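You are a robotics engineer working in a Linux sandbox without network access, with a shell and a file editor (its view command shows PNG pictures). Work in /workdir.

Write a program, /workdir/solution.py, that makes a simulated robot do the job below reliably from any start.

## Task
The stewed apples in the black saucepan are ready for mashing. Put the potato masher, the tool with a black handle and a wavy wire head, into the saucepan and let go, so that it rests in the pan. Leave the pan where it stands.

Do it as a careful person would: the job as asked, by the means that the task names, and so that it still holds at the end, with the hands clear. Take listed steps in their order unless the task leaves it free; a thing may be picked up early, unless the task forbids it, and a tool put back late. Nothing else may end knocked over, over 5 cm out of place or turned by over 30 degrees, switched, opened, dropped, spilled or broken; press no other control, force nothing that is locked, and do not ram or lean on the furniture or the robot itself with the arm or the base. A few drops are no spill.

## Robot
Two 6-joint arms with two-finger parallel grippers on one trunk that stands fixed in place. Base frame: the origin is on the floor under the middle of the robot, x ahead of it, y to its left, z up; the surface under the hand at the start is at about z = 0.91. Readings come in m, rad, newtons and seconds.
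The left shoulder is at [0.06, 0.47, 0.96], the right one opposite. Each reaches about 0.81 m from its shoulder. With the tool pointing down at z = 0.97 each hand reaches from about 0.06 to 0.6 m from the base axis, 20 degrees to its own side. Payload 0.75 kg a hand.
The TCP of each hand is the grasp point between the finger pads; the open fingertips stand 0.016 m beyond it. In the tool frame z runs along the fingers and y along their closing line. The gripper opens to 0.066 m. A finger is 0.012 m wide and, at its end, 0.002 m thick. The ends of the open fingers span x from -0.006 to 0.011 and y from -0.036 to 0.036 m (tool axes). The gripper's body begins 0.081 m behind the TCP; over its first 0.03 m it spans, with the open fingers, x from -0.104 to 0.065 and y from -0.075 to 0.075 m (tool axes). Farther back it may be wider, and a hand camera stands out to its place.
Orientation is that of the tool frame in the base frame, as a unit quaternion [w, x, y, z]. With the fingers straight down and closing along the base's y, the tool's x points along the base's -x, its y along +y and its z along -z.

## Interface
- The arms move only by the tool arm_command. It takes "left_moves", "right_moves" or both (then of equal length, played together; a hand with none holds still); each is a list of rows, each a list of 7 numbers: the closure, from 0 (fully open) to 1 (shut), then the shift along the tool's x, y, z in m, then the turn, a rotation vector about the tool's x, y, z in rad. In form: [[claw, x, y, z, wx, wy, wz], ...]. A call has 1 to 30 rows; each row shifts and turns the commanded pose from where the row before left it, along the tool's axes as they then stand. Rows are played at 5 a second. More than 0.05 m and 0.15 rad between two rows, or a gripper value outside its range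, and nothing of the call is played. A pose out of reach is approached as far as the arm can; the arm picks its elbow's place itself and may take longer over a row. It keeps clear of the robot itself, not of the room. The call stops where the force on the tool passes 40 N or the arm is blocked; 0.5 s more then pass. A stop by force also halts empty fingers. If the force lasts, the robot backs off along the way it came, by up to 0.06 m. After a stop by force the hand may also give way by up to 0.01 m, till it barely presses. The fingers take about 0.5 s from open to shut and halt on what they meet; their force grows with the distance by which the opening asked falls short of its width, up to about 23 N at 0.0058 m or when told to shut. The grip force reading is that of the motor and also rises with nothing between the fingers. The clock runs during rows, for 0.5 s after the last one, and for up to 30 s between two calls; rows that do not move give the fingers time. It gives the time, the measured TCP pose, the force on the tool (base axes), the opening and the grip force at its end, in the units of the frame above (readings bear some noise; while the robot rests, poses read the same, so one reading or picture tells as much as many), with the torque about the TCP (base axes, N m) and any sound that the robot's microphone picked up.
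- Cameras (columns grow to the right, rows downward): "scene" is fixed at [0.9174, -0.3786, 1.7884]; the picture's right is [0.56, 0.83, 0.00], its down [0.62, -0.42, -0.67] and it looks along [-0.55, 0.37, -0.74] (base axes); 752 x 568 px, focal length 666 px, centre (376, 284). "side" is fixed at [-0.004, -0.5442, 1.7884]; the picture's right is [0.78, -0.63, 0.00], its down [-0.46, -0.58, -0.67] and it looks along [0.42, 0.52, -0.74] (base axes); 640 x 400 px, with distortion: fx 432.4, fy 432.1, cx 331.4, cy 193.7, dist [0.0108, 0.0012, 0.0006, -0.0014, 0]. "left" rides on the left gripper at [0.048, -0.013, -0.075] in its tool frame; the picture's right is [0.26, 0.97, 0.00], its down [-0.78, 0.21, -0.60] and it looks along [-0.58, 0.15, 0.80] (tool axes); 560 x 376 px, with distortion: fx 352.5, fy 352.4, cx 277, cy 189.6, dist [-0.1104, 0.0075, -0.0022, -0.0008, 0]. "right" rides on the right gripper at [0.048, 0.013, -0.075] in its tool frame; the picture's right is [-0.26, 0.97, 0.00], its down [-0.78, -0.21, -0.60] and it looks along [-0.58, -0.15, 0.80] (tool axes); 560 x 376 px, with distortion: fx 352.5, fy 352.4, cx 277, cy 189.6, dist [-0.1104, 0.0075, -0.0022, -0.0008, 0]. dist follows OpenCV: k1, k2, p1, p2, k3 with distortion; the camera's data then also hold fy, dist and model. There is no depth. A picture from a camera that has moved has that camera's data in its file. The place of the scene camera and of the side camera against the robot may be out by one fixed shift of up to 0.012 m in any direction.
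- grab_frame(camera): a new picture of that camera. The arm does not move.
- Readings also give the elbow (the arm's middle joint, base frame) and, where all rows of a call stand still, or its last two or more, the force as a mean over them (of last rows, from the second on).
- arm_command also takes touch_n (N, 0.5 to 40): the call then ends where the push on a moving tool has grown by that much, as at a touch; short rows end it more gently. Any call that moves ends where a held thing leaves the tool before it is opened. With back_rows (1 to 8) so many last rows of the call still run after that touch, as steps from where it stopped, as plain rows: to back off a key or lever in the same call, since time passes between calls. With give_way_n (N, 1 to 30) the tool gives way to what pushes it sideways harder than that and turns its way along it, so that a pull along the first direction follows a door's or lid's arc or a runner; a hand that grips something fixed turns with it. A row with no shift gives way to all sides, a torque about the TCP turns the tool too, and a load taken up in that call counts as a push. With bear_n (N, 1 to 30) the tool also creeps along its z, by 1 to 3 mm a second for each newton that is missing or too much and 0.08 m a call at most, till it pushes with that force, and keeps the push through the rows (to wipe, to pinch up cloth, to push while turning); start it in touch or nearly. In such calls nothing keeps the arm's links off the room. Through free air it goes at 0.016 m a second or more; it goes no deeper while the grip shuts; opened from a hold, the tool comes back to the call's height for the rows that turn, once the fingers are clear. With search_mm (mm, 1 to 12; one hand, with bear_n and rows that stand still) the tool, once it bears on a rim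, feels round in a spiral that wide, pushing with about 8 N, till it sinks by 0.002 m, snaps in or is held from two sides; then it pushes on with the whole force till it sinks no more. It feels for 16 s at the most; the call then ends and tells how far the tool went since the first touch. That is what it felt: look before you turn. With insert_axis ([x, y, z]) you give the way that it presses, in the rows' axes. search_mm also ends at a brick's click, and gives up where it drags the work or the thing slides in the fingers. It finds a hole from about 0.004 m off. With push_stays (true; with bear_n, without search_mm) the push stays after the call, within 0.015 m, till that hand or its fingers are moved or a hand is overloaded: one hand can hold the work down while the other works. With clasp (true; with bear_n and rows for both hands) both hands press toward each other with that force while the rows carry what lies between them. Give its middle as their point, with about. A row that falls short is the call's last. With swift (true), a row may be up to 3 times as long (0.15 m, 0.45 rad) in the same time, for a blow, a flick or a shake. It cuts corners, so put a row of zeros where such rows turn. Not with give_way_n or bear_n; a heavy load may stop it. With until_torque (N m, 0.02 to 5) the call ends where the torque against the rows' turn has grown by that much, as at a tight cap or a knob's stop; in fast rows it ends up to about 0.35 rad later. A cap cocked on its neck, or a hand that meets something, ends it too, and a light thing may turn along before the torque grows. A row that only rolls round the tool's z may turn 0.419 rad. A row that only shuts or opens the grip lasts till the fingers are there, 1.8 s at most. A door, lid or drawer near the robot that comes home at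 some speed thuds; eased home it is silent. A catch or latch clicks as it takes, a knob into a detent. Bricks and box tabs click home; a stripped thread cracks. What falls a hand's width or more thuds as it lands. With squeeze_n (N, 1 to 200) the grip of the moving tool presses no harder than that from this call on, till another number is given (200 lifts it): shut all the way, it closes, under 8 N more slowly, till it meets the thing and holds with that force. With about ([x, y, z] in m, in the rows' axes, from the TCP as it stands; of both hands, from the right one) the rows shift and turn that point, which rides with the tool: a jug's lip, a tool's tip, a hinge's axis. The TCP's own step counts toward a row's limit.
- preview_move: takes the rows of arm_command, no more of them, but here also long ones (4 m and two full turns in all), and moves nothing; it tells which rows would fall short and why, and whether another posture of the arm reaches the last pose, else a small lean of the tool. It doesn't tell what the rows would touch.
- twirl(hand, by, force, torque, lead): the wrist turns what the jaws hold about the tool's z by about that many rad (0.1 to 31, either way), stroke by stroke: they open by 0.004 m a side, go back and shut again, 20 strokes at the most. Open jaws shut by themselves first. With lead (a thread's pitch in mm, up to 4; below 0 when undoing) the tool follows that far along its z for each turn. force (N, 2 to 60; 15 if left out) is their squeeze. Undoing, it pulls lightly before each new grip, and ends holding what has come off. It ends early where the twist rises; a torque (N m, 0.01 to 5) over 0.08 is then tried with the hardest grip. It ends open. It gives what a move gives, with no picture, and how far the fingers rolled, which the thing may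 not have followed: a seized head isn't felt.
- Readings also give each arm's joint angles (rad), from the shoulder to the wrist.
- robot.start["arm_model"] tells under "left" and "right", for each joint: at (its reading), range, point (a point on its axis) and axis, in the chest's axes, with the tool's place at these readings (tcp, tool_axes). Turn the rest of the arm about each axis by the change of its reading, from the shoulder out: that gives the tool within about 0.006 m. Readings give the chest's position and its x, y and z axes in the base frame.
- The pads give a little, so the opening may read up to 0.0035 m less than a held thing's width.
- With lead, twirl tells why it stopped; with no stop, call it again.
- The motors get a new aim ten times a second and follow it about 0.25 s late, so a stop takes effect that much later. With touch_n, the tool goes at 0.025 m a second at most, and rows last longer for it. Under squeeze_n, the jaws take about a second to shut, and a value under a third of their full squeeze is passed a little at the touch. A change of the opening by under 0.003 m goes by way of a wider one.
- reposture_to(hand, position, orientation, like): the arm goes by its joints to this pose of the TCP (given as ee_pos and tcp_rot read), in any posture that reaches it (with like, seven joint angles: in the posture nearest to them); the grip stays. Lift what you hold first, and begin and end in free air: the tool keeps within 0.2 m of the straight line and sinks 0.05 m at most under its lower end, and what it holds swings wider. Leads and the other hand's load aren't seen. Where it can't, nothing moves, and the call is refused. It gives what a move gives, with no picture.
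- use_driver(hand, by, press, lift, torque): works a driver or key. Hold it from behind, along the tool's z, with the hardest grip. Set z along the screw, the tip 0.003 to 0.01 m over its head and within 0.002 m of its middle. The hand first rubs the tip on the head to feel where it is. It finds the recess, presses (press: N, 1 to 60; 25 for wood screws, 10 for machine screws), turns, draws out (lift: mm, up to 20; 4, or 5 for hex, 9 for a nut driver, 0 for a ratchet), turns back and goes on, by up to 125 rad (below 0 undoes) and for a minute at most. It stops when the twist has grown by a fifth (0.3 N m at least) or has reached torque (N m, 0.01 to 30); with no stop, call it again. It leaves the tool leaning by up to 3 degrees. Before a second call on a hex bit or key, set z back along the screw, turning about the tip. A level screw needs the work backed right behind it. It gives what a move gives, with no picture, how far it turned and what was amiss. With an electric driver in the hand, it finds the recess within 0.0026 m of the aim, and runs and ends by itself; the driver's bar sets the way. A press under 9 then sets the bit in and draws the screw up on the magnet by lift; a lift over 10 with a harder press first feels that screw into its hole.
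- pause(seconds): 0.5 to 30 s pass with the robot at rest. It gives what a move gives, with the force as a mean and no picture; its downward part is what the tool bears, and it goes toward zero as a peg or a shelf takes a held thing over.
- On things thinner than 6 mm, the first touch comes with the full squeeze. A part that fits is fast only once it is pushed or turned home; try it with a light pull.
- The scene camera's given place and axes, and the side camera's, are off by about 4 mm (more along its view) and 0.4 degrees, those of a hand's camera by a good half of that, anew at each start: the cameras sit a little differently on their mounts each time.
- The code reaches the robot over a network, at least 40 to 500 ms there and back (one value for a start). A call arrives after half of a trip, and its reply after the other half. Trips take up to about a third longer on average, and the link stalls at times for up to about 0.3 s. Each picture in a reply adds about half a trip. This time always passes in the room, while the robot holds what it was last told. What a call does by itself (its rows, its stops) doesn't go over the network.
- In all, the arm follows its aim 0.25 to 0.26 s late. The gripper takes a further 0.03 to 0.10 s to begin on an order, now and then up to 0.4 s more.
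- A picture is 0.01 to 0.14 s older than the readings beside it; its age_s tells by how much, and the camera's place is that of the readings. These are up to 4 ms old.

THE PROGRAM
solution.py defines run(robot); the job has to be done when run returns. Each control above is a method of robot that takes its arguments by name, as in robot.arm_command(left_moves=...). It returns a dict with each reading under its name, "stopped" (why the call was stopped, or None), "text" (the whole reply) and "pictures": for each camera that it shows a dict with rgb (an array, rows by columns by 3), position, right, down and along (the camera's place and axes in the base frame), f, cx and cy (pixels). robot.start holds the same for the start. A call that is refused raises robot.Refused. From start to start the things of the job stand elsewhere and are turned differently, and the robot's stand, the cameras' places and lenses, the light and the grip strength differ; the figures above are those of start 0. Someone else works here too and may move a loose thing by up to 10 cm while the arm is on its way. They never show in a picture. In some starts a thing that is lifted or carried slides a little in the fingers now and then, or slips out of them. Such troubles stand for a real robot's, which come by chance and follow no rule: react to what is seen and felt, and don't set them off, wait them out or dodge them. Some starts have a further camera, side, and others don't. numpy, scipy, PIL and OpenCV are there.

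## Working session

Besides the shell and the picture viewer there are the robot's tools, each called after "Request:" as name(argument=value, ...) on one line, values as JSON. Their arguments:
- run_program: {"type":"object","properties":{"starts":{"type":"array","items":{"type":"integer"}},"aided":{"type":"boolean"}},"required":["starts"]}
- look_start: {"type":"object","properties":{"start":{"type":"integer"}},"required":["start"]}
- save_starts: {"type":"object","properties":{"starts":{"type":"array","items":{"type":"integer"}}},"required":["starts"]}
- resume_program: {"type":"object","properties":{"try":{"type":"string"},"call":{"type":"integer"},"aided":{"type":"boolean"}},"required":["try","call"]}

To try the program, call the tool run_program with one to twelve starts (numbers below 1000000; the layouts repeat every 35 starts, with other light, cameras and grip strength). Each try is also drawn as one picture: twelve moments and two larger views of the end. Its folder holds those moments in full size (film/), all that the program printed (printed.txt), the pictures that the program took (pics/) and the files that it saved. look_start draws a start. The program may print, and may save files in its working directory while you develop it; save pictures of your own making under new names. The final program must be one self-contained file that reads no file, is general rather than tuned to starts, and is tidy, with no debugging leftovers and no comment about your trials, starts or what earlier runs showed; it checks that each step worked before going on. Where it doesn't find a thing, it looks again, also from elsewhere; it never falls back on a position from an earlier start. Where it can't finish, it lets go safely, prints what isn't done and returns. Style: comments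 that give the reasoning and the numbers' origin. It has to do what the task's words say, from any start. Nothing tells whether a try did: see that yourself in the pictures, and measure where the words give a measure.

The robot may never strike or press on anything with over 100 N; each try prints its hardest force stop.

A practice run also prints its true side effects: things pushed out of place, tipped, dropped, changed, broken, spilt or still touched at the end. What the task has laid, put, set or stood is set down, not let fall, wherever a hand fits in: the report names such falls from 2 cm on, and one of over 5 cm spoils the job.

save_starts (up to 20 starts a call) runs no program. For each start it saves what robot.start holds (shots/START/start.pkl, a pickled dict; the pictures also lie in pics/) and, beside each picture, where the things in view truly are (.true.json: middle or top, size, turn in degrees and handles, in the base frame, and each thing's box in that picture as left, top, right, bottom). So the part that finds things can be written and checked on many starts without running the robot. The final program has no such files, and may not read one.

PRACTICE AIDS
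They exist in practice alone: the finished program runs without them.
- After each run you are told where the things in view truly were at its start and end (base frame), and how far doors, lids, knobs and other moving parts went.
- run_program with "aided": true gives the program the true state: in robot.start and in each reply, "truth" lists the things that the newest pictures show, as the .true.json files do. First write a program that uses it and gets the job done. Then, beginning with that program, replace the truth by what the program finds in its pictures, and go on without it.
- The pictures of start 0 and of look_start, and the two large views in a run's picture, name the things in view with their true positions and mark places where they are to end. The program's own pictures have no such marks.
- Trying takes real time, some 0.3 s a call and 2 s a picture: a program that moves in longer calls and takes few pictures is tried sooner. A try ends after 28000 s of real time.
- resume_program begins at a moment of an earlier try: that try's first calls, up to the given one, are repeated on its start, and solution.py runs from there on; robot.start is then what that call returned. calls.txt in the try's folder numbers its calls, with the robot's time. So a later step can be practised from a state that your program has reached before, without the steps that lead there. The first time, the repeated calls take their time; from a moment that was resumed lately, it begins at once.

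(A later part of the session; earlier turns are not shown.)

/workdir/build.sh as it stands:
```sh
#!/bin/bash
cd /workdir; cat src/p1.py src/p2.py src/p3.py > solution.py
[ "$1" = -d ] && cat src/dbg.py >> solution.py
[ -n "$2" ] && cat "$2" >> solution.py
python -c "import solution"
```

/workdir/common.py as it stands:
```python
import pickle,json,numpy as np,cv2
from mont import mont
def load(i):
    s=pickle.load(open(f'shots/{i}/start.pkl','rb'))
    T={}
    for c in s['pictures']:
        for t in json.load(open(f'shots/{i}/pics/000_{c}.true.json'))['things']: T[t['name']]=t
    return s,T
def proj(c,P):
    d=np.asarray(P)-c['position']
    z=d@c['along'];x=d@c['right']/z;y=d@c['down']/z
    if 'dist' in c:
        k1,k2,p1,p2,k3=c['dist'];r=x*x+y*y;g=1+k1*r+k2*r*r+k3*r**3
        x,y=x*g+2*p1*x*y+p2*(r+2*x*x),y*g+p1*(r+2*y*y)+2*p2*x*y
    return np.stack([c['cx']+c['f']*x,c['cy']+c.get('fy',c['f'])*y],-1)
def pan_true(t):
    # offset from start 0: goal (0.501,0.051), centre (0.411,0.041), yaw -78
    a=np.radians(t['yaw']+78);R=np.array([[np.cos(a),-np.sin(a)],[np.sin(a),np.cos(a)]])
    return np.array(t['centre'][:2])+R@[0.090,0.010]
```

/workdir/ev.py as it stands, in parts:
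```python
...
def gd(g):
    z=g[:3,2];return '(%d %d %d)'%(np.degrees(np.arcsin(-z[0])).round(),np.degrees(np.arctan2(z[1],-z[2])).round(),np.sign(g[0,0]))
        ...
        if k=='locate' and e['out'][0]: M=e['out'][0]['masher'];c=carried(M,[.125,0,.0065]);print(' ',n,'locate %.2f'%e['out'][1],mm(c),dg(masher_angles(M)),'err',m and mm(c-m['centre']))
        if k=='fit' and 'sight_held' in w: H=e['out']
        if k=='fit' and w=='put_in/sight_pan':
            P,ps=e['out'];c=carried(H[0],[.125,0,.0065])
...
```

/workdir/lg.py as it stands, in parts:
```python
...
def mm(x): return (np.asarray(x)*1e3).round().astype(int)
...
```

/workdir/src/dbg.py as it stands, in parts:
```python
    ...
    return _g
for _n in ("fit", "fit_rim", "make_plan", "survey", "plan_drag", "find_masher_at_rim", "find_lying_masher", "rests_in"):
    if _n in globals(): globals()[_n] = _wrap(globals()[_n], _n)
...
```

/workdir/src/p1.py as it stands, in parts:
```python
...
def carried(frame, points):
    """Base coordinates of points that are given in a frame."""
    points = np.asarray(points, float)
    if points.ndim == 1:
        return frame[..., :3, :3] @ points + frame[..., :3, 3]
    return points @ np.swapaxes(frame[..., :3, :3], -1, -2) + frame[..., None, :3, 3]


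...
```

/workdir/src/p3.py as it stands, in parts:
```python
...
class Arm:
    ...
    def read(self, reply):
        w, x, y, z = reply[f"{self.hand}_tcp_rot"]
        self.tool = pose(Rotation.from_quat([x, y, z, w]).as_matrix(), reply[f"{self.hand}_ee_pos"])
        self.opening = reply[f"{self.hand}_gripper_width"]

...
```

Request:
run_program(starts=[18,25,27,28,29,31,33,34], aided=true)

```text
start 18: the program ran to its end; ended at 129 s after 54 calls; force stops 0; side effects: none; picture: runs/017_start18/film.png
truly, at the start (base frame, m): potato masher middle [0.619, -0.183, 0.939], turned -80.0 degrees; saucepan middle [0.309, 0.139, 0.981], turned -82.0 degrees; lid middle [0.6, 0.63, 1.002], turned 90.0 degrees; blender plug middle [0.63, 0.397, 0.978], turned 0.0 degrees; back right burner knob middle [0.617, -0.465, 0.926], turned to 0.0 degrees (shut 0.0, open 245.0); honey jar middle [0.6, 0.63, 0.958], turned 90.0 degrees; front right burner knob middle [0.617, -0.365, 0.926], turned to 230.0 degrees (shut 0.0, open 245.0)
truly, at the end (base frame, m): potato masher middle [0.424, 0.167, 1.018], turned -27.0 degrees; saucepan middle [0.309, 0.139, 0.981], turned -82.0 degrees; lid middle [0.6, 0.63, 1.002], turned 90.0 degrees; blender plug middle [0.63, 0.397, 0.978], turned 0.0 degrees; honey jar middle [0.6, 0.63, 0.958], turned 90.0 degrees; back right burner knob middle [0.617, -0.465, 0.926], turned to 0.0 degrees (shut 0.0, open 245.0); front right burner knob middle [0.617, -0.365, 0.926], turned to 230.0 degrees (shut 0.0, open 245.0)
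truly, parts that move: back right burner knob turns from 0 (shut) to 245 (open) degrees: 0 at the start, 0 to 0 on the way, 0 at the end; front right burner knob turns from 0 (shut) to 245 (open) degrees: 230 at the start, 230 to 230 on the way, 230 at the end; blender rotor turns from 0 (shut) to 360 (open) degrees: 0 at the start, 0 to 0 on the way, 0 at the end
Done: the masher rests in the saucepan.

start 25: the program ran to its end; ended at 238 s after 90 calls; force stops 0; side effects: none; picture: runs/017_start25/film.png
truly, at the start (base frame, m): potato masher middle [0.551, -0.225, 0.939], turned -79.0 degrees; saucepan middle [0.423, 0.162, 0.981], turned -119.0 degrees; lid middle [0.6, 0.63, 1.002], turned 90.0 degrees; blender plug middle [0.63, 0.397, 0.978], turned 0.0 degrees; back right burner knob middle [0.617, -0.465, 0.926], turned to 0.0 degrees (shut 0.0, open 245.0); honey jar middle [0.6, 0.63, 0.958], turned 90.0 degrees; front right burner knob middle [0.617, -0.365, 0.926], turned to 230.0 degrees (shut 0.0, open 245.0)
truly, at the end (base frame, m): potato masher middle [0.469, 0.104, 1.012], turned 101.0 degrees; saucepan middle [0.423, 0.162, 0.981], turned -119.0 degrees; blender plug middle [0.63, 0.397, 0.978], turned 0.0 degrees; back right burner knob middle [0.617, -0.465, 0.926], turned to 0.0 degrees (shut 0.0, open 245.0); honey jar middle [0.6, 0.63, 0.958], turned 90.0 degrees; front right burner knob middle [0.617, -0.365, 0.926], turned to 230.0 degrees (shut 0.0, open 245.0)
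truly, parts that move: back right burner knob turns from 0 (shut) to 245 (open) degrees: 0 at the start, 0 to 0 on the way, 0 at the end; front right burner knob turns from 0 (shut) to 245 (open) degrees: 230 at the start, 230 to 230 on the way, 230 at the end; blender rotor turns from 0 (shut) to 360 (open) degrees: 0 at the start, 0 to 0 on the way, 0 at the end
Trying again: the masher slipped out of the fingers
Trying again: held like this, the masher can't be set into the pan
Done: the masher rests in the saucepan.

start 27: the program ran to its end; ended at 73 s after 32 calls; force stops 0; side effects: none; picture: runs/017_start27/film.png
truly, at the start (base frame, m): potato masher middle [0.396, -0.192, 0.939], turned 107.0 degrees; saucepan middle [0.382, 0.192, 0.981], turned 167.0 degrees; blender plug middle [0.63, 0.447, 0.978], turned 0.0 degrees; back right burner knob middle [0.617, -0.415, 0.926], turned to 0.0 degrees (shut 0.0, open 245.0); lid middle [0.6, 0.68, 1.002], turned 90.0 degrees; honey jar middle [0.6, 0.68, 0.958], turned 90.0 degrees; front right burner knob middle [0.617, -0.315, 0.926], turned to 230.0 degrees (shut 0.0, open 245.0)
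truly, at the end (base frame, m): potato masher middle [0.319, 0.105, 1.019], turned 88.0 degrees; saucepan middle [0.382, 0.192, 0.981], turned 167.0 degrees; blender plug middle [0.63, 0.447, 0.978], turned 0.0 degrees; lid middle [0.6, 0.68, 1.002], turned 90.0 degrees; back right burner knob middle [0.617, -0.415, 0.926], turned to 0.0 degrees (shut 0.0, open 245.0); honey jar middle [0.6, 0.68, 0.958], turned 90.0 degrees; front right burner knob middle [0.617, -0.315, 0.926], turned to 230.0 degrees (shut 0.0, open 245.0)
truly, parts that move: back right burner knob turns from 0 (shut) to 245 (open) degrees: 0 at the start, 0 to 0 on the way, 0 at the end; front right burner knob turns from 0 (shut) to 245 (open) degrees: 230 at the start, 230 to 230 on the way, 230 at the end
Done: the masher rests in the saucepan.

start 28: the program ran to its end; ended at 130 s after 50 calls; force stops 0; side effects: none; picture: runs/017_start28/film.png
truly, at the start (base frame, m): potato masher middle [0.479, -0.114, 0.939], turned 140.0 degrees; saucepan middle [0.416, 0.227, 0.981], turned -111.0 degrees; blender plug middle [0.63, 0.497, 0.978], turned 0.0 degrees; back right burner knob middle [0.617, -0.365, 0.926], turned to 0.0 degrees (shut 0.0, open 245.0); lid middle [0.6, 0.73, 1.002], turned 90.0 degrees; oven knob middle [0.617, -0.655, 0.926], turned to 0.0 degrees (shut 0.0, open 245.0); front right burner knob middle [0.617, -0.265, 0.926], turned to 230.0 degrees (shut 0.0, open 245.0); honey jar middle [0.6, 0.73, 0.958], turned 90.0 degrees
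truly, at the end (base frame, m): potato masher middle [0.465, 0.17, 1.018], turned 103.0 degrees; saucepan middle [0.416, 0.227, 0.981], turned -111.0 degrees; blender plug middle [0.63, 0.497, 0.978], turned 0.0 degrees; back right burner knob middle [0.617, -0.365, 0.926], turned to 0.0 degrees (shut 0.0, open 245.0); lid middle [0.6, 0.73, 1.002], turned 90.0 degrees; oven knob middle [0.617, -0.655, 0.926], turned to 0.0 degrees (shut 0.0, open 245.0)
truly, parts that move: back right burner knob turns from 0 (shut) to 245 (open) degrees: 0 at the start, 0 to 0 on the way, 0 at the end; oven knob turns from 0 (shut) to 245 (open) degrees: 0 at the start, 0 to 0 on the way, 0 at the end; front right burner knob turns from 0 (shut) to 245 (open) degrees: 230 at the start, 230 to 230 on the way, 230 at the end; blender rotor turns from 0 (shut) to 360 (open) degrees: 0 at the start, 0 to 0 on the way, 0 at the end
Done: the masher rests in the saucepan.

start 29: the program ran to its end; ended at 76 s after 33 calls; force stops 0; side effects: none; picture: runs/017_start29/film.png
truly, at the start (base frame, m): potato masher middle [0.545, -0.207, 0.939], turned 167.0 degrees; saucepan middle [0.447, 0.152, 0.981], turned -173.0 degrees; lid middle [0.65, 0.63, 1.002], turned 90.0 degrees; blender plug middle [0.68, 0.397, 0.978], turned 0.0 degrees; back right burner knob middle [0.667, -0.465, 0.926], turned to 0.0 degrees (shut 0.0, open 245.0); honey jar middle [0.65, 0.63, 0.958], turned 90.0 degrees; front right burner knob middle [0.667, -0.365, 0.926], turned to 230.0 degrees (shut 0.0, open 245.0)
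truly, at the end (base frame, m): potato masher middle [0.419, 0.053, 1.018], turned 83.0 degrees; saucepan middle [0.447, 0.152, 0.981], turned -173.0 degrees; lid middle [0.65, 0.63, 1.002], turned 90.0 degrees; blender plug middle [0.68, 0.397, 0.978], turned 0.0 degrees; honey jar middle [0.65, 0.63, 0.958], turned 90.0 degrees; back right burner knob middle [0.667, -0.465, 0.926], turned to 0.0 degrees (shut 0.0, open 245.0)
truly, parts that move: back right burner knob turns from 0 (shut) to 245 (open) degrees: 0 at the start, 0 to 0 on the way, 0 at the end; front right burner knob turns from 0 (shut) to 245 (open) degrees: 230 at the start, 230 to 230 on the way, 230 at the end; blender rotor turns from 0 (shut) to 360 (open) degrees: 0 at the start, 0 to 0 on the way, 0 at the end
Done: the masher rests in the saucepan.

start 31: the program ran to its end; ended at 138 s after 49 calls; force stops 0; side effects: none; picture: runs/017_start31/film.png
truly, at the start (base frame, m): potato masher middle [0.403, -0.213, 0.939], turned 167.0 degrees; saucepan middle [0.416, 0.131, 0.981], turned -71.0 degrees; lid middle [0.6, 0.63, 1.002], turned 90.0 degrees; blender plug middle [0.63, 0.397, 0.978], turned 0.0 degrees; back right burner knob middle [0.617, -0.465, 0.926], turned to 0.0 degrees (shut 0.0, open 245.0); honey jar middle [0.6, 0.63, 0.958], turned 90.0 degrees; front right burner knob middle [0.617, -0.365, 0.926], turned to 230.0 degrees (shut 0.0, open 245.0)
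truly, at the end (base frame, m): potato masher middle [0.491, 0.177, 1.014], turned 28.0 degrees; saucepan middle [0.416, 0.131, 0.981], turned -71.0 degrees; lid middle [0.6, 0.63, 1.002], turned 90.0 degrees; blender plug middle [0.63, 0.397, 0.978], turned 0.0 degrees; back right burner knob middle [0.617, -0.465, 0.926], turned to 0.0 degrees (shut 0.0, open 245.0); honey jar middle [0.6, 0.63, 0.958], turned 90.0 degrees; front right burner knob middle [0.617, -0.365, 0.926], turned to 230.0 degrees (shut 0.0, open 245.0)
truly, parts that move: back right burner knob turns from 0 (shut) to 245 (open) degrees: 0 at the start, 0 to 0 on the way, 0 at the end; front right burner knob turns from 0 (shut) to 245 (open) degrees: 230 at the start, 230 to 230 on the way, 230 at the end; blender rotor turns from 0 (shut) to 360 (open) degrees: 0 at the start, 0 to 0 on the way, 0 at the end
Done: the masher rests in the saucepan.

start 33: the program ran to its end; ended at 70 s after 31 calls; force stops 0; side effects: none; picture: runs/017_start33/film.png
truly, at the start (base frame, m): potato masher middle [0.507, -0.193, 0.939], turned 77.0 degrees; saucepan middle [0.415, 0.12, 0.981], turned -124.0 degrees; lid middle [0.6, 0.63, 1.002], turned 90.0 degrees; blender plug middle [0.63, 0.397, 0.978], turned 0.0 degrees; back right burner knob middle [0.617, -0.465, 0.926], turned to 0.0 degrees (shut 0.0, open 245.0); honey jar middle [0.6, 0.63, 0.958], turned 90.0 degrees; front right burner knob middle [0.617, -0.365, 0.926], turned to 230.0 degrees (shut 0.0, open 245.0)
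truly, at the end (base frame, m): potato masher middle [0.454, 0.06, 1.019], turned 88.0 degrees; saucepan middle [0.415, 0.12, 0.981], turned -123.0 degrees; lid middle [0.6, 0.63, 1.002], turned 90.0 degrees; blender plug middle [0.63, 0.397, 0.978], turned 0.0 degrees; back right burner knob middle [0.617, -0.465, 0.926], turned to 0.0 degrees (shut 0.0, open 245.0); honey jar middle [0.6, 0.63, 0.958], turned 90.0 degrees; front right burner knob middle [0.617, -0.365, 0.926], turned to 230.0 degrees (shut 0.0, open 245.0)
truly, parts that move: back right burner knob turns from 0 (shut) to 245 (open) degrees: 0 at the start, 0 to 0 on the way, 0 at the end; front right burner knob turns from 0 (shut) to 245 (open) degrees: 230 at the start, 230 to 230 on the way, 230 at the end; blender rotor turns from 0 (shut) to 360 (open) degrees: 0 at the start, 0 to 0 on the way, 0 at the end
Done: the masher rests in the saucepan.

start 34: the program ran to its end; ended at 84 s after 33 calls; force stops 0; side effects: none; picture: runs/017_start34/film.png
truly, at the start (base frame, m): potato masher middle [0.53, -0.249, 0.939], turned 90.0 degrees; saucepan middle [0.399, 0.055, 0.981], turned -91.0 degrees; lid middle [0.6, 0.58, 1.002], turned 90.0 degrees; honey jar middle [0.6, 0.58, 0.958], turned 90.0 degrees; blender plug middle [0.63, 0.347, 0.978], turned 0.0 degrees; back right burner knob middle [0.617, -0.515, 0.926], turned to 0.0 degrees (shut 0.0, open 245.0); front right burner knob middle [0.617, -0.415, 0.926], turned to 230.0 degrees (shut 0.0, open 245.0)
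truly, at the end (base frame, m): potato masher middle [0.489, 0.012, 1.016], turned -161.0 degrees; saucepan middle [0.399, 0.055, 0.981], turned -91.0 degrees; lid middle [0.6, 0.58, 1.002], turned 90.0 degrees; honey jar middle [0.6, 0.58, 0.958], turned 90.0 degrees; blender plug middle [0.63, 0.347, 0.978], turned 0.0 degrees; back right burner knob middle [0.617, -0.515, 0.926], turned to 0.0 degrees (shut 0.0, open 245.0); front right burner knob middle [0.617, -0.415, 0.926], turned to 230.0 degrees (shut 0.0, open 245.0)
truly, parts that move: back right burner knob turns from 0 (shut) to 245 (open) degrees: 0 at the start, 0 to 0 on the way, 0 at the end; front right burner knob turns from 0 (shut) to 245 (open) degrees: 230 at the start, 230 to 230 on the way, 230 at the end; blender rotor turns from 0 (shut) to 360 (open) degrees: 0 at the start, 0 to 0 on the way, 0 at the end
Done: the masher rests in the saucepan.
```

```bash
cd /workdir; export OMP_NUM_THREADS=1; python - <<'E'
s=open('src/dbg.py').read()
s=s.replace('("fit", "fit_rim",','("fit", "held_masher", "fit_rim",')
open('src/dbg.py','w').write(s)
s=open('ev.py').read()
s=s.replace("""        if k=='fit' and 'sight_held' in w: H=e['out']
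""","""        if k=='grab_frame': H=None
        if k=='follow': A=e['after']
        if k=='fit' and 'sight_held' in w and (H is None or e['out'][1]>H[1]+.04): H=e['out']
        if k=='held_masher':
            H=(A['tool']@e['out'],H[1]);g=inv(e['out'])
            if '-h' in sys.argv: print(' ',n,w.split('/sight')[0],'held %.2f'%H[1],mm(g[[0,2],3]),gd(g),m and mm(carried(H[0],[.125,0,.0065])-m['centre']))
""")
open('ev.py','w').write(s)
E
python ev.py 017; python lg.py -p 017_start25 | cut -c1-200 | sed -n 1,45p
```

```text
== 017_start18
  2 locate 0.52 [ 622 -180  936] [10 -4 -1] err [ 3  3 -3]
  2 plan 1.37 right (-42 0 -1) park [ 375 -100] 120 
  21 locate 0.59 [ 401 -134  942] [120  -4  -1] err [1 4 3]
  21 plan 0.16 left (30 0 1)  
  44 rim 0.59 held 0.47 d [-2 -3  0] margin -2 m est 47 true 51 z 1037
  47 rim 0.86 held 0.48 d [-1 -1  0] margin 12 m est 33 true 36 z 1024
  54 locate 0.73 [ 425  170 1021] [59 23  8] err [1 3 3]
== 017_start25
  2 locate 0.69 [ 551 -229  944] [11 -3  1] err [ 0 -4  5]
  2 plan 1.25 right (-34 0 -1) park [ 375 -100] 120 
  11 park/travel/follow/track/play row 10 (right hand): the held thing left the tool; the commanded of 25 [-9. -5. -2.] [ 0.55  0.4   1.38 -0.03  0.92 -0.1 ]
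  16 locate 0.71 [ 513 -229  945] [21 -3  0] err [ 0 -4  6]
  16 plan 1.43 right (-34 0 -1) park [ 375 -100] 120 
  34 locate 0.60 [ 389 -133  940] [125  -6   0] err [-4 -5  1]
  34 plan 0.07 left (30 0 1)  
  60 locate 0.50 [493 349 939] [136  -4  -2] err [-6 -5  0]
  60 plan 0.04 left (30 0 1)  
  81 rim 0.90 held 0.53 d [ 0  1 -1] margin 2 m est 43 true 46 z 1032
  83 rim 0.76 held 0.47 d [ 1  0 -1] margin 15 m est 30 true 35 z 1021
  90 locate 0.58 [ 465   99 1017] [-173   24   12] err [-4 -5  5]
== 017_start27
  2 locate 0.54 [ 391 -192  948] [-163   -5    0] err [-5  0  9]
  2 plan 0.95 right (22 -8 1)  
  23 rim 0.64 held 0.49 d [-4  3 -1] margin 2 m est 43 true 47 z 1034
  25 rim 0.47 held 0.47 d [ 0 -2  2] margin 14 m est 31 true 35 z 1026
  32 locate 0.52 [ 316  104 1022] [-174   19  -20] err [-3 -1  3]
== 017_start28
  2 locate 0.59 [ 476 -117  942] [-129   -4    0] err [-3 -3  3]
  2 plan 1.06 right (-2 0 1) park [400 -75] 120 
  19 locate 0.64 [ 425 -104  943] [125  -4  -1] err [-3 -2  4]
  19 plan 0.02 left (30 0 1)  
  41 rim 0.83 held 0.52 d [ 0 -6  2] margin 2 m est 44 true 49 z 1031
  43 rim 0.87 held 0.56 d [ 0 -1  2] margin 14 m est 32 true 36 z 1022
  50 locate 0.68 [ 463  171 1021] [-165   22   -4] err [-2  1  3]
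== 017_start29
  2 locate 0.64 [ 537 -212  944] [-102   -3    0] err [-8 -5  5]
  2 plan 0.93 right (30 -8 1)  
  24 rim 0.79 held 0.58 d [3 1 1] margin -2 m est 47 true 49 z 1033
  26 rim 0.55 held 0.51 d [-2 -4  2] margin 14 m est 31 true 35 z 1027
  33 locate 0.53 [ 413   44 1024] [-173   23  -30] err [-6 -9  6]
== 017_start31
  2 locate 0.67 [ 408 -217  940] [-102   -3    0] err [ 5 -4  1]
  2 plan 1.10 right (-26 0 1) park [400 -75] 120 
  19 locate 0.67 [ 420 -104  944] [118  -4  -1] err [ 3 -4  5]
  19 plan 0.02 left (30 0 1)  
  40 rim 0.61 held 0.53 d [ 1  1 -3] margin 2 m est 43 true 46 z 1029
  42 rim 0.62 held 0.46 d [ 1  0 -1] margin 15 m est 30 true 30 z 1021
  49 locate 0.69 [ 492  174 1021] [118  23   0] err [ 1 -3  7]
== 017_start33
  2 locate 0.48 [ 503 -192  944] [167  -4  -1] err [-4  1  5]
  2 plan 1.71 right (30 -8 1)  
  22 rim 0.75 held 0.52 d [ 0 -2 -2] margin 1 m est 45 true 48 z 1043
  24 rim 0.51 held 0.51 d [ 0 -8  2] margin 17 m est 28 true 34 z 1028
  31 locate 0.58 [ 452   62 1022] [-179   20   -9] err [-2  2  3]
== 017_start34
  2 locate 0.57 [ 533 -243  938] [180  -5   0] err [ 3  6 -1]
  2 plan 1.70 right (30 8 1)  
  24 rim 0.45 held 0.47 d [-6  4 -5] margin -1 m est 47 true 49 z 1034
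  26 rim 0.69 held 0.46 d [ 0 -2  2] margin 17 m est 29 true 31 z 1019
  33 locate 0.56 [ 492   18 1013] [-82  24  34] err [ 3  6 -3]
== 017_start25
3 step/take/hover/travel r [ 466 -247 1037] err [-3 -3 -2] [-1  0  0] lag [ -1   7 -15   8  -3   0] F [-13.  -8.  -5.] w 66 
5 step/take/close_on r [ 589 -221  959] err [3 1 2] [0 0 0] lag [-2  1  1 11 -9 -5] F [-7. -3.  2.] w 66 
7 step/take/close_on/settle r [ 586 -217  930] err [ 2 -1  1] [0 0 0] lag [ 3  0  4  5 -4 -1] F [-4. -4.  2.] w 48 
9 step/take/lift r [ 589 -218  970] err [ 0  0 -8] [0 1 0] lag [  3 -43   4   2  -7  -2] F [17.  9. -2.] w 26 
11 step/park/travel r [374 -97 971] err [157 -88  -1] [ -8   0 -84] lag [  3 -43   4   5   0  -1] F [-9. -5. -2.] w 0 stopped in row 10 (right hand): the held thing left the tool; the comm
13 recover/let_go r [ 518 -194 1006] err [ 2  0 11] [ 1 -1  0] lag [  9 -26   8  -9   9   8] F [14.  8. -0.] w 40 
14 recover/travel r [ 301 -470 1158] err [-7 -3  0] [ 0 -1  0] lag [ 19  11 -23 -18  27  12] F [11.  1.  8.] w 66 
17 step/take/hover/travel r [ 430 -261 1038] err [ 0 -3  1] [ 0 -1  0] lag [ 13  15 -21 -10  17   9] F [-12.  -8.  -5.] w 66 
19 step/take/close_on r [ 549 -215  960] err [1 4 3] [0 0 0] lag [ 5 11 -6 -4 11  1] F [-13.  -9.  -1.] w 66 
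21 step/take/close_on/settle r [ 546 -212  930] err [ 8  4 10] [ 1 -1  0] lag [ 5  5 13  1  6 -6] F [-1.  0.  5.] w 48 
22 step/take/close_on/settle r [ 546 -212  930] err [2 2 0] [1 0 0] lag [ 6  5 19 -8 11 -3] F [12.  8. 10.] w 48 
24 step/take/lift r [ 547 -205  969] err [ -3  -1 -25] [-1  3 -1] lag [  6 -33  10  -4   7   0] F [18. 10. -2.] w 26 
26 step/park/travel r [374 -97 969] err [ 1 -5  0] [-1  0  1] lag [12  6 -2  8  9  7] F [-14. -11.  -4.] w 26 
28 step/park r [375 -97 947] err [-6  5  2] [0 0 1] lag [ 2  9 11 10  8  4] F [2. 2. 4.] w 26 
29 step/park/settle r [375 -98 932] err [ 0 -1 -2] [0 0 0] lag [ 2  7 10  1  8 10] F [1. 1. 4.] w 26 
31 step/park/let_go r [ 389 -124  958] err [0 0 4] [ 1 -1  0] lag [  4 -22  -8  -6  13  18] F [-1.  1. -8.] w 41 
32 recover/travel r [ 301 -470 1158] err [-7 -2 -3] [ 1 -1 -1] lag [ 30  12 -29 -27  33  28] F [ 9. -0.  6.] w 66 
35 step/measure_pan/travel l [ 417  111 1127] err [-2  1 -1] [1 0 0] lag [  3  -2   3  -4 -13   3] F [-14.  16. -13.] w 66 
39 step/take/hover/travel l [ 314  -27 1031] err [4 1 2] [0 0 1] lag [-3  1  0 -6 -7  6] F [ 2. -2.  6.] w 66 
41 step/take/close_on l [ 377 -104  954] err [-3  0 -4] [ 1  0 -1] lag [ 3  0 -6 -5 -6 -3] F [-7. 11.  1.] w 66 
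43 step/take/close_on/settle l [ 376 -102  929] err [ 0  1 -1] [0 0 0] lag [ 3  2 -6 -3  0 -3] F [-5.  8.  3.] w 48 
45 step/take/lift l [ 377 -102  968] err [  0   2 -16] [2 1 0] lag [  2 -53  -7  -7  -8  -1] F [ 3. -8. -7.] w 24 
47 step/put_in/travel l [ 378  115 1154] err [ 0 -1  4] [ 0 -1  0] lag [-2  1  5 -4 -9 -4] F [2. 0. 5.] w 26 
51 recover/lift l [ 366  127 1198] err [-4  2  8] [-1 -1  0] lag [  6 -36   6 -11  -2   5] F [ 13. -13.   9.] w 26 
52 recover/park/travel l [481 369 980] err [ 0 -1 -1] [-1  0  0] lag [ 2 -1  7  0 -2  5] F [-0. -1.  5.] w 24 
54 recover/park l [481 369 958] err [ 4 -2  4] [-1 -1  0] lag [-2  1  6  3 -5  1] F [ 0. -0.  4.] w 24 
55 recover/park/settle l [480 369 944] err [1 0 0] [0 0 0] lag [-1  2  5  0  2 -4] F [-3.  2.  2.] w 24 
57 recover/park/let_go l [483 365 983] err [-4  2 -5] [0 1 0] lag [ -4 -34 -12   1   5   1] F [ 2. -1. -7.] w 40 
58 recover/travel l [ 300  470 1158] err [-3  2  3] [0 0 0] lag [ -2 -24   9  -2   0  -8] F [10. -2.  6.] w 66 
61 step/measure_pan/travel l [ 416  111 1127] err [ 0 -2  2] [0 0 0] lag [  0  -4   4  -3 -14  -3] F [-15.  16. -12.] w 66 
65 step/take/hover/travel l [ 386  453 1032] err [ 0 -2  1] [0 0 0] lag [  0 -21  10   5 -14  -3] F [12. -2.  3.] w 66 
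67 step/take/close_on l [479 375 956] err [-1  1  1] [0 0 1] lag [-3  5 -6  5 -7 -4] F [-11.   2.   1.] w 66 
69 step/take/close_on/settle l [477 375 929] err [0 0 0] [0 0 0] lag [ 0  7 -6 -2  4  8] F [-12.   2.   0.] w 48 
71 step/take/lift l [478 374 969] err [-2 -1 -6] [ 1  1 -1] lag [  4 -33  -5  -7  -6   2] F [ 7. -2. -9.] w 24 
73 step/put_in/travel l [ 379  114 1152] err [ 1 -1 -2] [0 0 0] lag [ 0  0 -2 -3 -9  0] F [-11.  13. -13.] w 24 
77 step/put_in l [ 398   93 1054] err [ 1  2 -2] [0 0 0] lag [  2   3 -12  -8  -2   3] F [-11.  13.  -7.] w 24 
79 step/put_in/settle l [ 419   97 1037] err [-1 -4  0] [-1  0  0] lag [  7   1 -12  -6   1   6] F [-16.  16. -10.] w 24 
80 step/put_in/settle l [ 419   97 1037] err [ 2 -1  0] [0 0 0] lag [ 6 -4 -4 -4  3  3] F [-2.  2. -1.] w 24 
82 step/put_in/settle l [ 433   99 1025] err [-2  0  1] [1 0 0] lag [  9  -8  21  -9 -20   1] F [ 0. -2.  5.] w 24 
85 step/put_in/let_go l [ 427  105 1065] err [1 1 1] [0 0 0] lag [  5 -35   2  -6  -4   3] F [-3.  2. -8.] w 40 
86 step/put_in l [ 415  119 1134] err [ 2 -2 -3] [0 0 0] lag [  5 -52  20  -6 -14   1] F [ 13. -13.   7.] w 66 
88 recover/travel l [ 300  470 1158] err [-4 -1  4] [ 0 -2  0] lag [  3 -23  11   2  -2   1] F [11. -2.  7.] w 66 
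```

```bash
cd /workdir; export OMP_NUM_THREADS=1; ./build.sh -d; (nohup python t1.py > t1.out 2>&1 &)
```

```text
(no output)
```

Request:
run_program(starts=[41,42,43,44,45,46,47,48,49,50,51,52], aided=true)

```text
start 41: the program ran to its end; ended at 231 s after 85 calls; force stops 0; side effects: none; picture: runs/018_start41/film.png
truly, at the start (base frame, m): potato masher middle [0.412, -0.117, 0.939], turned 81.0 degrees; saucepan middle [0.405, 0.093, 0.981], turned -87.0 degrees; blender plug middle [0.63, 0.447, 0.978], turned 0.0 degrees; lid middle [0.6, 0.68, 1.002], turned 90.0 degrees; back right burner knob middle [0.617, -0.415, 0.926], turned to 0.0 degrees (shut 0.0, open 245.0); honey jar middle [0.6, 0.68, 0.958], turned 90.0 degrees; front right burner knob middle [0.617, -0.315, 0.926], turned to 230.0 degrees (shut 0.0, open 245.0)
truly, at the end (base frame, m): potato masher middle [0.464, 0.096, 1.013], turned 121.0 degrees; saucepan middle [0.405, 0.093, 0.981], turned -87.0 degrees; blender plug middle [0.63, 0.447, 0.978], turned 0.0 degrees; back right burner knob middle [0.617, -0.415, 0.926], turned to 0.0 degrees (shut 0.0, open 245.0); lid middle [0.6, 0.68, 1.002], turned 90.0 degrees; front right burner knob middle [0.617, -0.315, 0.926], turned to 230.0 degrees (shut 0.0, open 245.0); honey jar middle [0.6, 0.68, 0.958], turned 90.0 degrees
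truly, parts that move: back right burner knob turns from 0 (shut) to 245 (open) degrees: 0 at the start, 0 to 0 on the way, 0 at the end; front right burner knob turns from 0 (shut) to 245 (open) degrees: 230 at the start, 230 to 230 on the way, 230 at the end; blender rotor turns from 0 (shut) to 360 (open) degrees: 0 at the start, 0 to 0 on the way, 0 at the end
Trying again: the masher slipped out of the fingers
Trying again: the masher slipped out of the fingers
Trying again: the masher slipped out of the fingers
Done: the masher rests in the saucepan.

start 42: the program ran to its end; ended at 125 s after 52 calls; force stops 0; side effects: none; picture: runs/018_start42/film.png
truly, at the start (base frame, m): potato masher middle [0.52, -0.081, 0.939], turned 116.0 degrees; saucepan middle [0.492, 0.161, 0.981], turned -91.0 degrees; blender plug middle [0.68, 0.547, 0.978], turned 0.0 degrees
truly, at the end (base frame, m): potato masher middle [0.582, 0.185, 1.017], turned -4.0 degrees; saucepan middle [0.492, 0.161, 0.981], turned -91.0 degrees; blender plug middle [0.68, 0.547, 0.978], turned 0.0 degrees
truly, parts that move: front right burner knob turns from 0 (shut) to 245 (open) degrees: 230 at the start, 230 to 230 on the way, 230 at the end; back right burner knob turns from 0 (shut) to 245 (open) degrees: 0 at the start, 0 to 0 on the way, 0 at the end; blender rotor turns from 0 (shut) to 360 (open) degrees: 0 at the start, 0 to 0 on the way, 0 at the end
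Done: the masher rests in the saucepan.

start 43: the program ran to its end; ended at 77 s after 31 calls; force stops 0; side effects: none; picture: runs/018_start43/film.png
truly, at the start (base frame, m): potato masher middle [0.418, -0.238, 0.939], turned 145.0 degrees; saucepan middle [0.404, 0.051, 0.981], turned -85.0 degrees; lid middle [0.6, 0.58, 1.002], turned 90.0 degrees; honey jar middle [0.6, 0.58, 0.958], turned 90.0 degrees; blender plug middle [0.63, 0.347, 0.978], turned 0.0 degrees; back right burner knob middle [0.617, -0.515, 0.926], turned to 0.0 degrees (shut 0.0, open 245.0); front right burner knob middle [0.617, -0.415, 0.926], turned to 230.0 degrees (shut 0.0, open 245.0)
truly, at the end (base frame, m): potato masher middle [0.508, 0.019, 1.014], turned -137.0 degrees; saucepan middle [0.404, 0.051, 0.981], turned -84.0 degrees; lid middle [0.6, 0.58, 1.002], turned 90.0 degrees; honey jar middle [0.6, 0.58, 0.958], turned 90.0 degrees; blender plug middle [0.63, 0.347, 0.978], turned 0.0 degrees; back right burner knob middle [0.617, -0.515, 0.926], turned to 0.0 degrees (shut 0.0, open 245.0); front right burner knob middle [0.617, -0.415, 0.926], turned to 230.0 degrees (shut 0.0, open 245.0)
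truly, parts that move: back right burner knob turns from 0 (shut) to 245 (open) degrees: 0 at the start, 0 to 0 on the way, 0 at the end; front right burner knob turns from 0 (shut) to 245 (open) degrees: 230 at the start, 230 to 230 on the way, 230 at the end; blender rotor turns from 0 (shut) to 360 (open) degrees: 0 at the start, 0 to 0 on the way, 0 at the end
Done: the masher rests in the saucepan.

start 44: the program ran to its end; ended at 232 s after 83 calls; force stops 0; side effects: none; picture: runs/018_start44/film.png
truly, at the start (base frame, m): potato masher middle [0.52, -0.107, 0.939], turned 115.0 degrees; saucepan middle [0.503, 0.15, 0.981], turned -84.0 degrees
truly, at the end (base frame, m): potato masher middle [0.59, 0.181, 1.017], turned 8.0 degrees; saucepan middle [0.503, 0.15, 0.981], turned -84.0 degrees
truly, parts that move: front right burner knob turns from 0 (shut) to 245 (open) degrees: 230 at the start, 230 to 230 on the way, 230 at the end; back right burner knob turns from 0 (shut) to 245 (open) degrees: 0 at the start, 0 to 0 on the way, 0 at the end; blender rotor turns from 0 (shut) to 360 (open) degrees: 0 at the start, 0 to 0 on the way, 0 at the end
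Trying again: the masher slipped out of the fingers
Trying again: the masher slipped out of the fingers
Done: the masher rests in the saucepan.

start 45: the program ran to its end; ended at 134 s after 50 calls; force stops 0; side effects: none; picture: runs/018_start45/film.png
truly, at the start (base frame, m): potato masher middle [0.529, -0.134, 0.939], turned -94.0 degrees; saucepan middle [0.397, 0.182, 0.981], turned -173.0 degrees; blender plug middle [0.63, 0.447, 0.978], turned 0.0 degrees; back right burner knob middle [0.617, -0.415, 0.926], turned to 0.0 degrees (shut 0.0, open 245.0); lid middle [0.6, 0.68, 1.002], turned 90.0 degrees; front right burner knob middle [0.617, -0.315, 0.926], turned to 230.0 degrees (shut 0.0, open 245.0); honey jar middle [0.6, 0.68, 0.958], turned 90.0 degrees
truly, at the end (base frame, m): potato masher middle [0.365, 0.075, 1.019], turned 89.0 degrees; saucepan middle [0.397, 0.182, 0.981], turned -173.0 degrees; blender plug middle [0.63, 0.447, 0.978], turned 0.0 degrees; lid middle [0.6, 0.68, 1.002], turned 90.0 degrees; back right burner knob middle [0.617, -0.415, 0.926], turned to 0.0 degrees (shut 0.0, open 245.0); honey jar middle [0.6, 0.68, 0.958], turned 90.0 degrees; front right burner knob middle [0.617, -0.315, 0.926], turned to 230.0 degrees (shut 0.0, open 245.0)
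truly, parts that move: back right burner knob turns from 0 (shut) to 245 (open) degrees: 0 at the start, 0 to 0 on the way, 0 at the end; front right burner knob turns from 0 (shut) to 245 (open) degrees: 230 at the start, 230 to 230 on the way, 230 at the end; blender rotor turns from 0 (shut) to 360 (open) degrees: 0 at the start, 0 to 0 on the way, 0 at the end
Done: the masher rests in the saucepan.

start 46: the program ran to its end; ended at 121 s after 52 calls; force stops 0; side effects: none; picture: runs/018_start46/film.png
truly, at the start (base frame, m): potato masher middle [0.519, -0.082, 0.939], turned -50.0 degrees; saucepan middle [0.418, 0.219, 0.981], turned -120.0 degrees; blender plug middle [0.63, 0.497, 0.978], turned 0.0 degrees; back right burner knob middle [0.617, -0.365, 0.926], turned to 0.0 degrees (shut 0.0, open 245.0); lid middle [0.6, 0.73, 1.002], turned 90.0 degrees; oven knob middle [0.617, -0.655, 0.926], turned to 0.0 degrees (shut 0.0, open 245.0); front right burner knob middle [0.617, -0.265, 0.926], turned to 230.0 degrees (shut 0.0, open 245.0); honey jar middle [0.6, 0.73, 0.958], turned 90.0 degrees
truly, at the end (base frame, m): potato masher middle [0.508, 0.191, 1.013], turned -28.0 degrees; saucepan middle [0.418, 0.219, 0.981], turned -120.0 degrees; blender plug middle [0.63, 0.497, 0.978], turned 0.0 degrees; back right burner knob middle [0.617, -0.365, 0.926], turned to 0.0 degrees (shut 0.0, open 245.0); lid middle [0.6, 0.73, 1.002], turned 90.0 degrees; honey jar middle [0.6, 0.73, 0.958], turned 90.0 degrees; oven knob middle [0.617, -0.655, 0.926], turned to 0.0 degrees (shut 0.0, open 245.0)
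truly, parts that move: back right burner knob turns from 0 (shut) to 245 (open) degrees: 0 at the start, 0 to 0 on the way, 0 at the end; oven knob turns from 0 (shut) to 245 (open) degrees: 0 at the start, 0 to 0 on the way, 0 at the end; front right burner knob turns from 0 (shut) to 245 (open) degrees: 230 at the start, 230 to 230 on the way, 230 at the end; blender rotor turns from 0 (shut) to 360 (open) degrees: 0 at the start, 0 to 0 on the way, 0 at the end
Done: the masher rests in the saucepan.

start 47: the program ran to its end; ended at 190 s after 70 calls; force stops 0; side effects: none; picture: runs/018_start47/film.png
truly, at the start (base frame, m): potato masher middle [0.588, -0.214, 0.939], turned -101.0 degrees; saucepan middle [0.432, 0.111, 0.981], turned -179.0 degrees; lid middle [0.6, 0.58, 1.002], turned 90.0 degrees; honey jar middle [0.6, 0.58, 0.958], turned 90.0 degrees; blender plug middle [0.63, 0.347, 0.978], turned 0.0 degrees; back right burner knob middle [0.617, -0.515, 0.926], turned to 0.0 degrees (shut 0.0, open 245.0); front right burner knob middle [0.617, -0.415, 0.926], turned to 230.0 degrees (shut 0.0, open 245.0)
truly, at the end (base frame, m): potato masher middle [0.431, -0.016, 1.017], turned -150.0 degrees; saucepan middle [0.432, 0.111, 0.981], turned -179.0 degrees; lid middle [0.6, 0.58, 1.002], turned 90.0 degrees; honey jar middle [0.6, 0.58, 0.958], turned 90.0 degrees; blender plug middle [0.63, 0.347, 0.978], turned 0.0 degrees; back right burner knob middle [0.617, -0.515, 0.926], turned to 0.0 degrees (shut 0.0, open 245.0); front right burner knob middle [0.617, -0.415, 0.926], turned to 230.0 degrees (shut 0.0, open 245.0)
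truly, parts that move: back right burner knob turns from 0 (shut) to 245 (open) degrees: 0 at the start, 0 to 0 on the way, 0 at the end; front right burner knob turns from 0 (shut) to 245 (open) degrees: 230 at the start, 230 to 230 on the way, 230 at the end; blender rotor turns from 0 (shut) to 360 (open) degrees: 0 at the start, 0 to 0 on the way, 0 at the end; oven knob turns from 0 (shut) to 245 (open) degrees: 0 at the start, 0 to 0 on the way, 0 at the end
Trying again: the masher slipped out of the fingers
Done: the masher rests in the saucepan.

start 48: the program ran to its end; ended at 67 s after 31 calls; force stops 0; side effects: none; picture: runs/018_start48/film.png
truly, at the start (base frame, m): potato masher middle [0.379, -0.223, 0.939], turned 79.0 degrees; saucepan middle [0.392, 0.127, 0.981], turned -156.0 degrees; blender plug middle [0.63, 0.447, 0.978], turned 0.0 degrees; back right burner knob middle [0.617, -0.415, 0.926], turned to 0.0 degrees (shut 0.0, open 245.0); lid middle [0.6, 0.68, 1.002], turned 90.0 degrees; honey jar middle [0.6, 0.68, 0.958], turned 90.0 degrees; front right burner knob middle [0.617, -0.315, 0.926], turned to 230.0 degrees (shut 0.0, open 245.0)
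truly, at the end (base frame, m): potato masher middle [0.388, 0.032, 1.02], turned 85.0 degrees; saucepan middle [0.392, 0.127, 0.981], turned -156.0 degrees; blender plug middle [0.63, 0.447, 0.978], turned 0.0 degrees; lid middle [0.6, 0.68, 1.002], turned 90.0 degrees; back right burner knob middle [0.617, -0.415, 0.926], turned to 0.0 degrees (shut 0.0, open 245.0); honey jar middle [0.6, 0.68, 0.958], turned 90.0 degrees; front right burner knob middle [0.617, -0.315, 0.926], turned to 230.0 degrees (shut 0.0, open 245.0)
truly, parts that move: back right burner knob turns from 0 (shut) to 245 (open) degrees: 0 at the start, 0 to 0 on the way, 0 at the end; front right burner knob turns from 0 (shut) to 245 (open) degrees: 230 at the start, 230 to 230 on the way, 230 at the end; blender rotor turns from 0 (shut) to 360 (open) degrees: 0 at the start, 0 to 0 on the way, 0 at the end
Done: the masher rests in the saucepan.

start 49: the program ran to its end; ended at 75 s after 31 calls; force stops 0; side effects: none; picture: runs/018_start49/film.png
truly, at the start (base frame, m): potato masher middle [0.384, -0.294, 0.939], turned 124.0 degrees; saucepan middle [0.417, 0.075, 0.981], turned -107.0 degrees; lid middle [0.6, 0.58, 1.002], turned 90.0 degrees; honey jar middle [0.6, 0.58, 0.958], turned 90.0 degrees; back right burner knob middle [0.617, -0.515, 0.926], turned to 0.0 degrees (shut 0.0, open 245.0); front right burner knob middle [0.617, -0.415, 0.926], turned to 230.0 degrees (shut 0.0, open 245.0); blender plug middle [0.63, 0.347, 0.978], turned 0.0 degrees
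truly, at the end (base frame, m): potato masher middle [0.507, 0.011, 1.015], turned -147.0 degrees; saucepan middle [0.417, 0.075, 0.981], turned -107.0 degrees; lid middle [0.6, 0.58, 1.002], turned 90.0 degrees; honey jar middle [0.6, 0.58, 0.958], turned 90.0 degrees; blender plug middle [0.63, 0.347, 0.978], turned 0.0 degrees; back right burner knob middle [0.617, -0.515, 0.926], turned to 0.0 degrees (shut 0.0, open 245.0); front right burner knob middle [0.617, -0.415, 0.926], turned to 230.0 degrees (shut 0.0, open 245.0)
truly, parts that move: back right burner knob turns from 0 (shut) to 245 (open) degrees: 0 at the start, 0 to 0 on the way, 0 at the end; front right burner knob turns from 0 (shut) to 245 (open) degrees: 230 at the start, 230 to 230 on the way, 230 at the end; blender rotor turns from 0 (shut) to 360 (open) degrees: 0 at the start, 0 to 0 on the way, 0 at the end
Done: the masher rests in the saucepan.

start 50: the program ran to its end; ended at 70 s after 31 calls; force stops 0; side effects: none; picture: runs/018_start50/film.png
truly, at the start (base frame, m): potato masher middle [0.383, -0.226, 0.939], turned 114.0 degrees; saucepan middle [0.416, 0.124, 0.981], turned -168.0 degrees; lid middle [0.6, 0.63, 1.002], turned 90.0 degrees; blender plug middle [0.63, 0.397, 0.978], turned 0.0 degrees; back right burner knob middle [0.617, -0.465, 0.926], turned to 0.0 degrees (shut 0.0, open 245.0); honey jar middle [0.6, 0.63, 0.958], turned 90.0 degrees; front right burner knob middle [0.617, -0.365, 0.926], turned to 230.0 degrees (shut 0.0, open 245.0)
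truly, at the end (base frame, m): potato masher middle [0.395, 0.02, 1.02], turned 87.0 degrees; saucepan middle [0.416, 0.124, 0.981], turned -168.0 degrees; lid middle [0.6, 0.63, 1.002], turned 90.0 degrees; blender plug middle [0.63, 0.397, 0.978], turned 0.0 degrees; honey jar middle [0.6, 0.63, 0.958], turned 90.0 degrees; back right burner knob middle [0.617, -0.465, 0.926], turned to 0.0 degrees (shut 0.0, open 245.0); front right burner knob middle [0.617, -0.365, 0.926], turned to 230.0 degrees (shut 0.0, open 245.0)
truly, parts that move: back right burner knob turns from 0 (shut) to 245 (open) degrees: 0 at the start, 0 to 0 on the way, 0 at the end; front right burner knob turns from 0 (shut) to 245 (open) degrees: 230 at the start, 230 to 230 on the way, 230 at the end; blender rotor turns from 0 (shut) to 360 (open) degrees: 0 at the start, 0 to 0 on the way, 0 at the end
Done: the masher rests in the saucepan.

start 51: the program ran to its end; ended at 139 s after 54 calls; force stops 0; side effects: none; picture: runs/018_start51/film.png
truly, at the start (base frame, m): potato masher middle [0.627, -0.212, 0.939], turned -85.0 degrees; saucepan middle [0.409, 0.19, 0.981], turned -138.0 degrees; lid middle [0.6, 0.63, 1.002], turned 90.0 degrees; blender plug middle [0.63, 0.397, 0.978], turned 0.0 degrees; back right burner knob middle [0.617, -0.465, 0.926], turned to 0.0 degrees (shut 0.0, open 245.0); honey jar middle [0.6, 0.63, 0.958], turned 90.0 degrees; front right burner knob middle [0.617, -0.365, 0.926], turned to 230.0 degrees (shut 0.0, open 245.0)
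truly, at the end (base frame, m): potato masher middle [0.435, 0.125, 1.012], turned 82.0 degrees; saucepan middle [0.409, 0.19, 0.981], turned -138.0 degrees; lid middle [0.6, 0.63, 1.002], turned 90.0 degrees; blender plug middle [0.63, 0.397, 0.978], turned 0.0 degrees; honey jar middle [0.6, 0.63, 0.958], turned 90.0 degrees; back right burner knob middle [0.617, -0.465, 0.926], turned to 0.0 degrees (shut 0.0, open 245.0); front right burner knob middle [0.617, -0.365, 0.926], turned to 230.0 degrees (shut 0.0, open 245.0)
truly, parts that move: back right burner knob turns from 0 (shut) to 245 (open) degrees: 0 at the start, 0 to 0 on the way, 0 at the end; front right burner knob turns from 0 (shut) to 245 (open) degrees: 230 at the start, 230 to 230 on the way, 230 at the end; blender rotor turns from 0 (shut) to 360 (open) degrees: 0 at the start, 0 to 0 on the way, 0 at the end
Done: the masher rests in the saucepan.

start 52: the program ran to its end; ended at 80 s after 32 calls; force stops 0; side effects: none; picture: runs/018_start52/film.png
truly, at the start (base frame, m): potato masher middle [0.453, -0.263, 0.939], turned 89.0 degrees; saucepan middle [0.477, -0.014, 0.981], turned -104.0 degrees; lid middle [0.65, 0.58, 1.002], turned 90.0 degrees; honey jar middle [0.65, 0.58, 0.958], turned 90.0 degrees; back right burner knob middle [0.667, -0.515, 0.926], turned to 0.0 degrees (shut 0.0, open 245.0); front right burner knob middle [0.667, -0.415, 0.926], turned to 230.0 degrees (shut 0.0, open 245.0); blender plug middle [0.68, 0.347, 0.978], turned 0.0 degrees
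truly, at the end (base frame, m): potato masher middle [0.559, -0.08, 1.015], turned -156.0 degrees; saucepan middle [0.477, -0.014, 0.981], turned -104.0 degrees; lid middle [0.65, 0.58, 1.002], turned 90.0 degrees; honey jar middle [0.65, 0.58, 0.958], turned 90.0 degrees; blender plug middle [0.68, 0.347, 0.978], turned 0.0 degrees; back right burner knob middle [0.667, -0.515, 0.926], turned to 0.0 degrees (shut 0.0, open 245.0); front right burner knob middle [0.667, -0.415, 0.926], turned to 230.0 degrees (shut 0.0, open 245.0)
truly, parts that move: back right burner knob turns from 0 (shut) to 245 (open) degrees: 0 at the start, 0 to 0 on the way, 0 at the end; front right burner knob turns from 0 (shut) to 245 (open) degrees: 230 at the start, 230 to 230 on the way, 230 at the end
Done: the masher rests in the saucepan.
```

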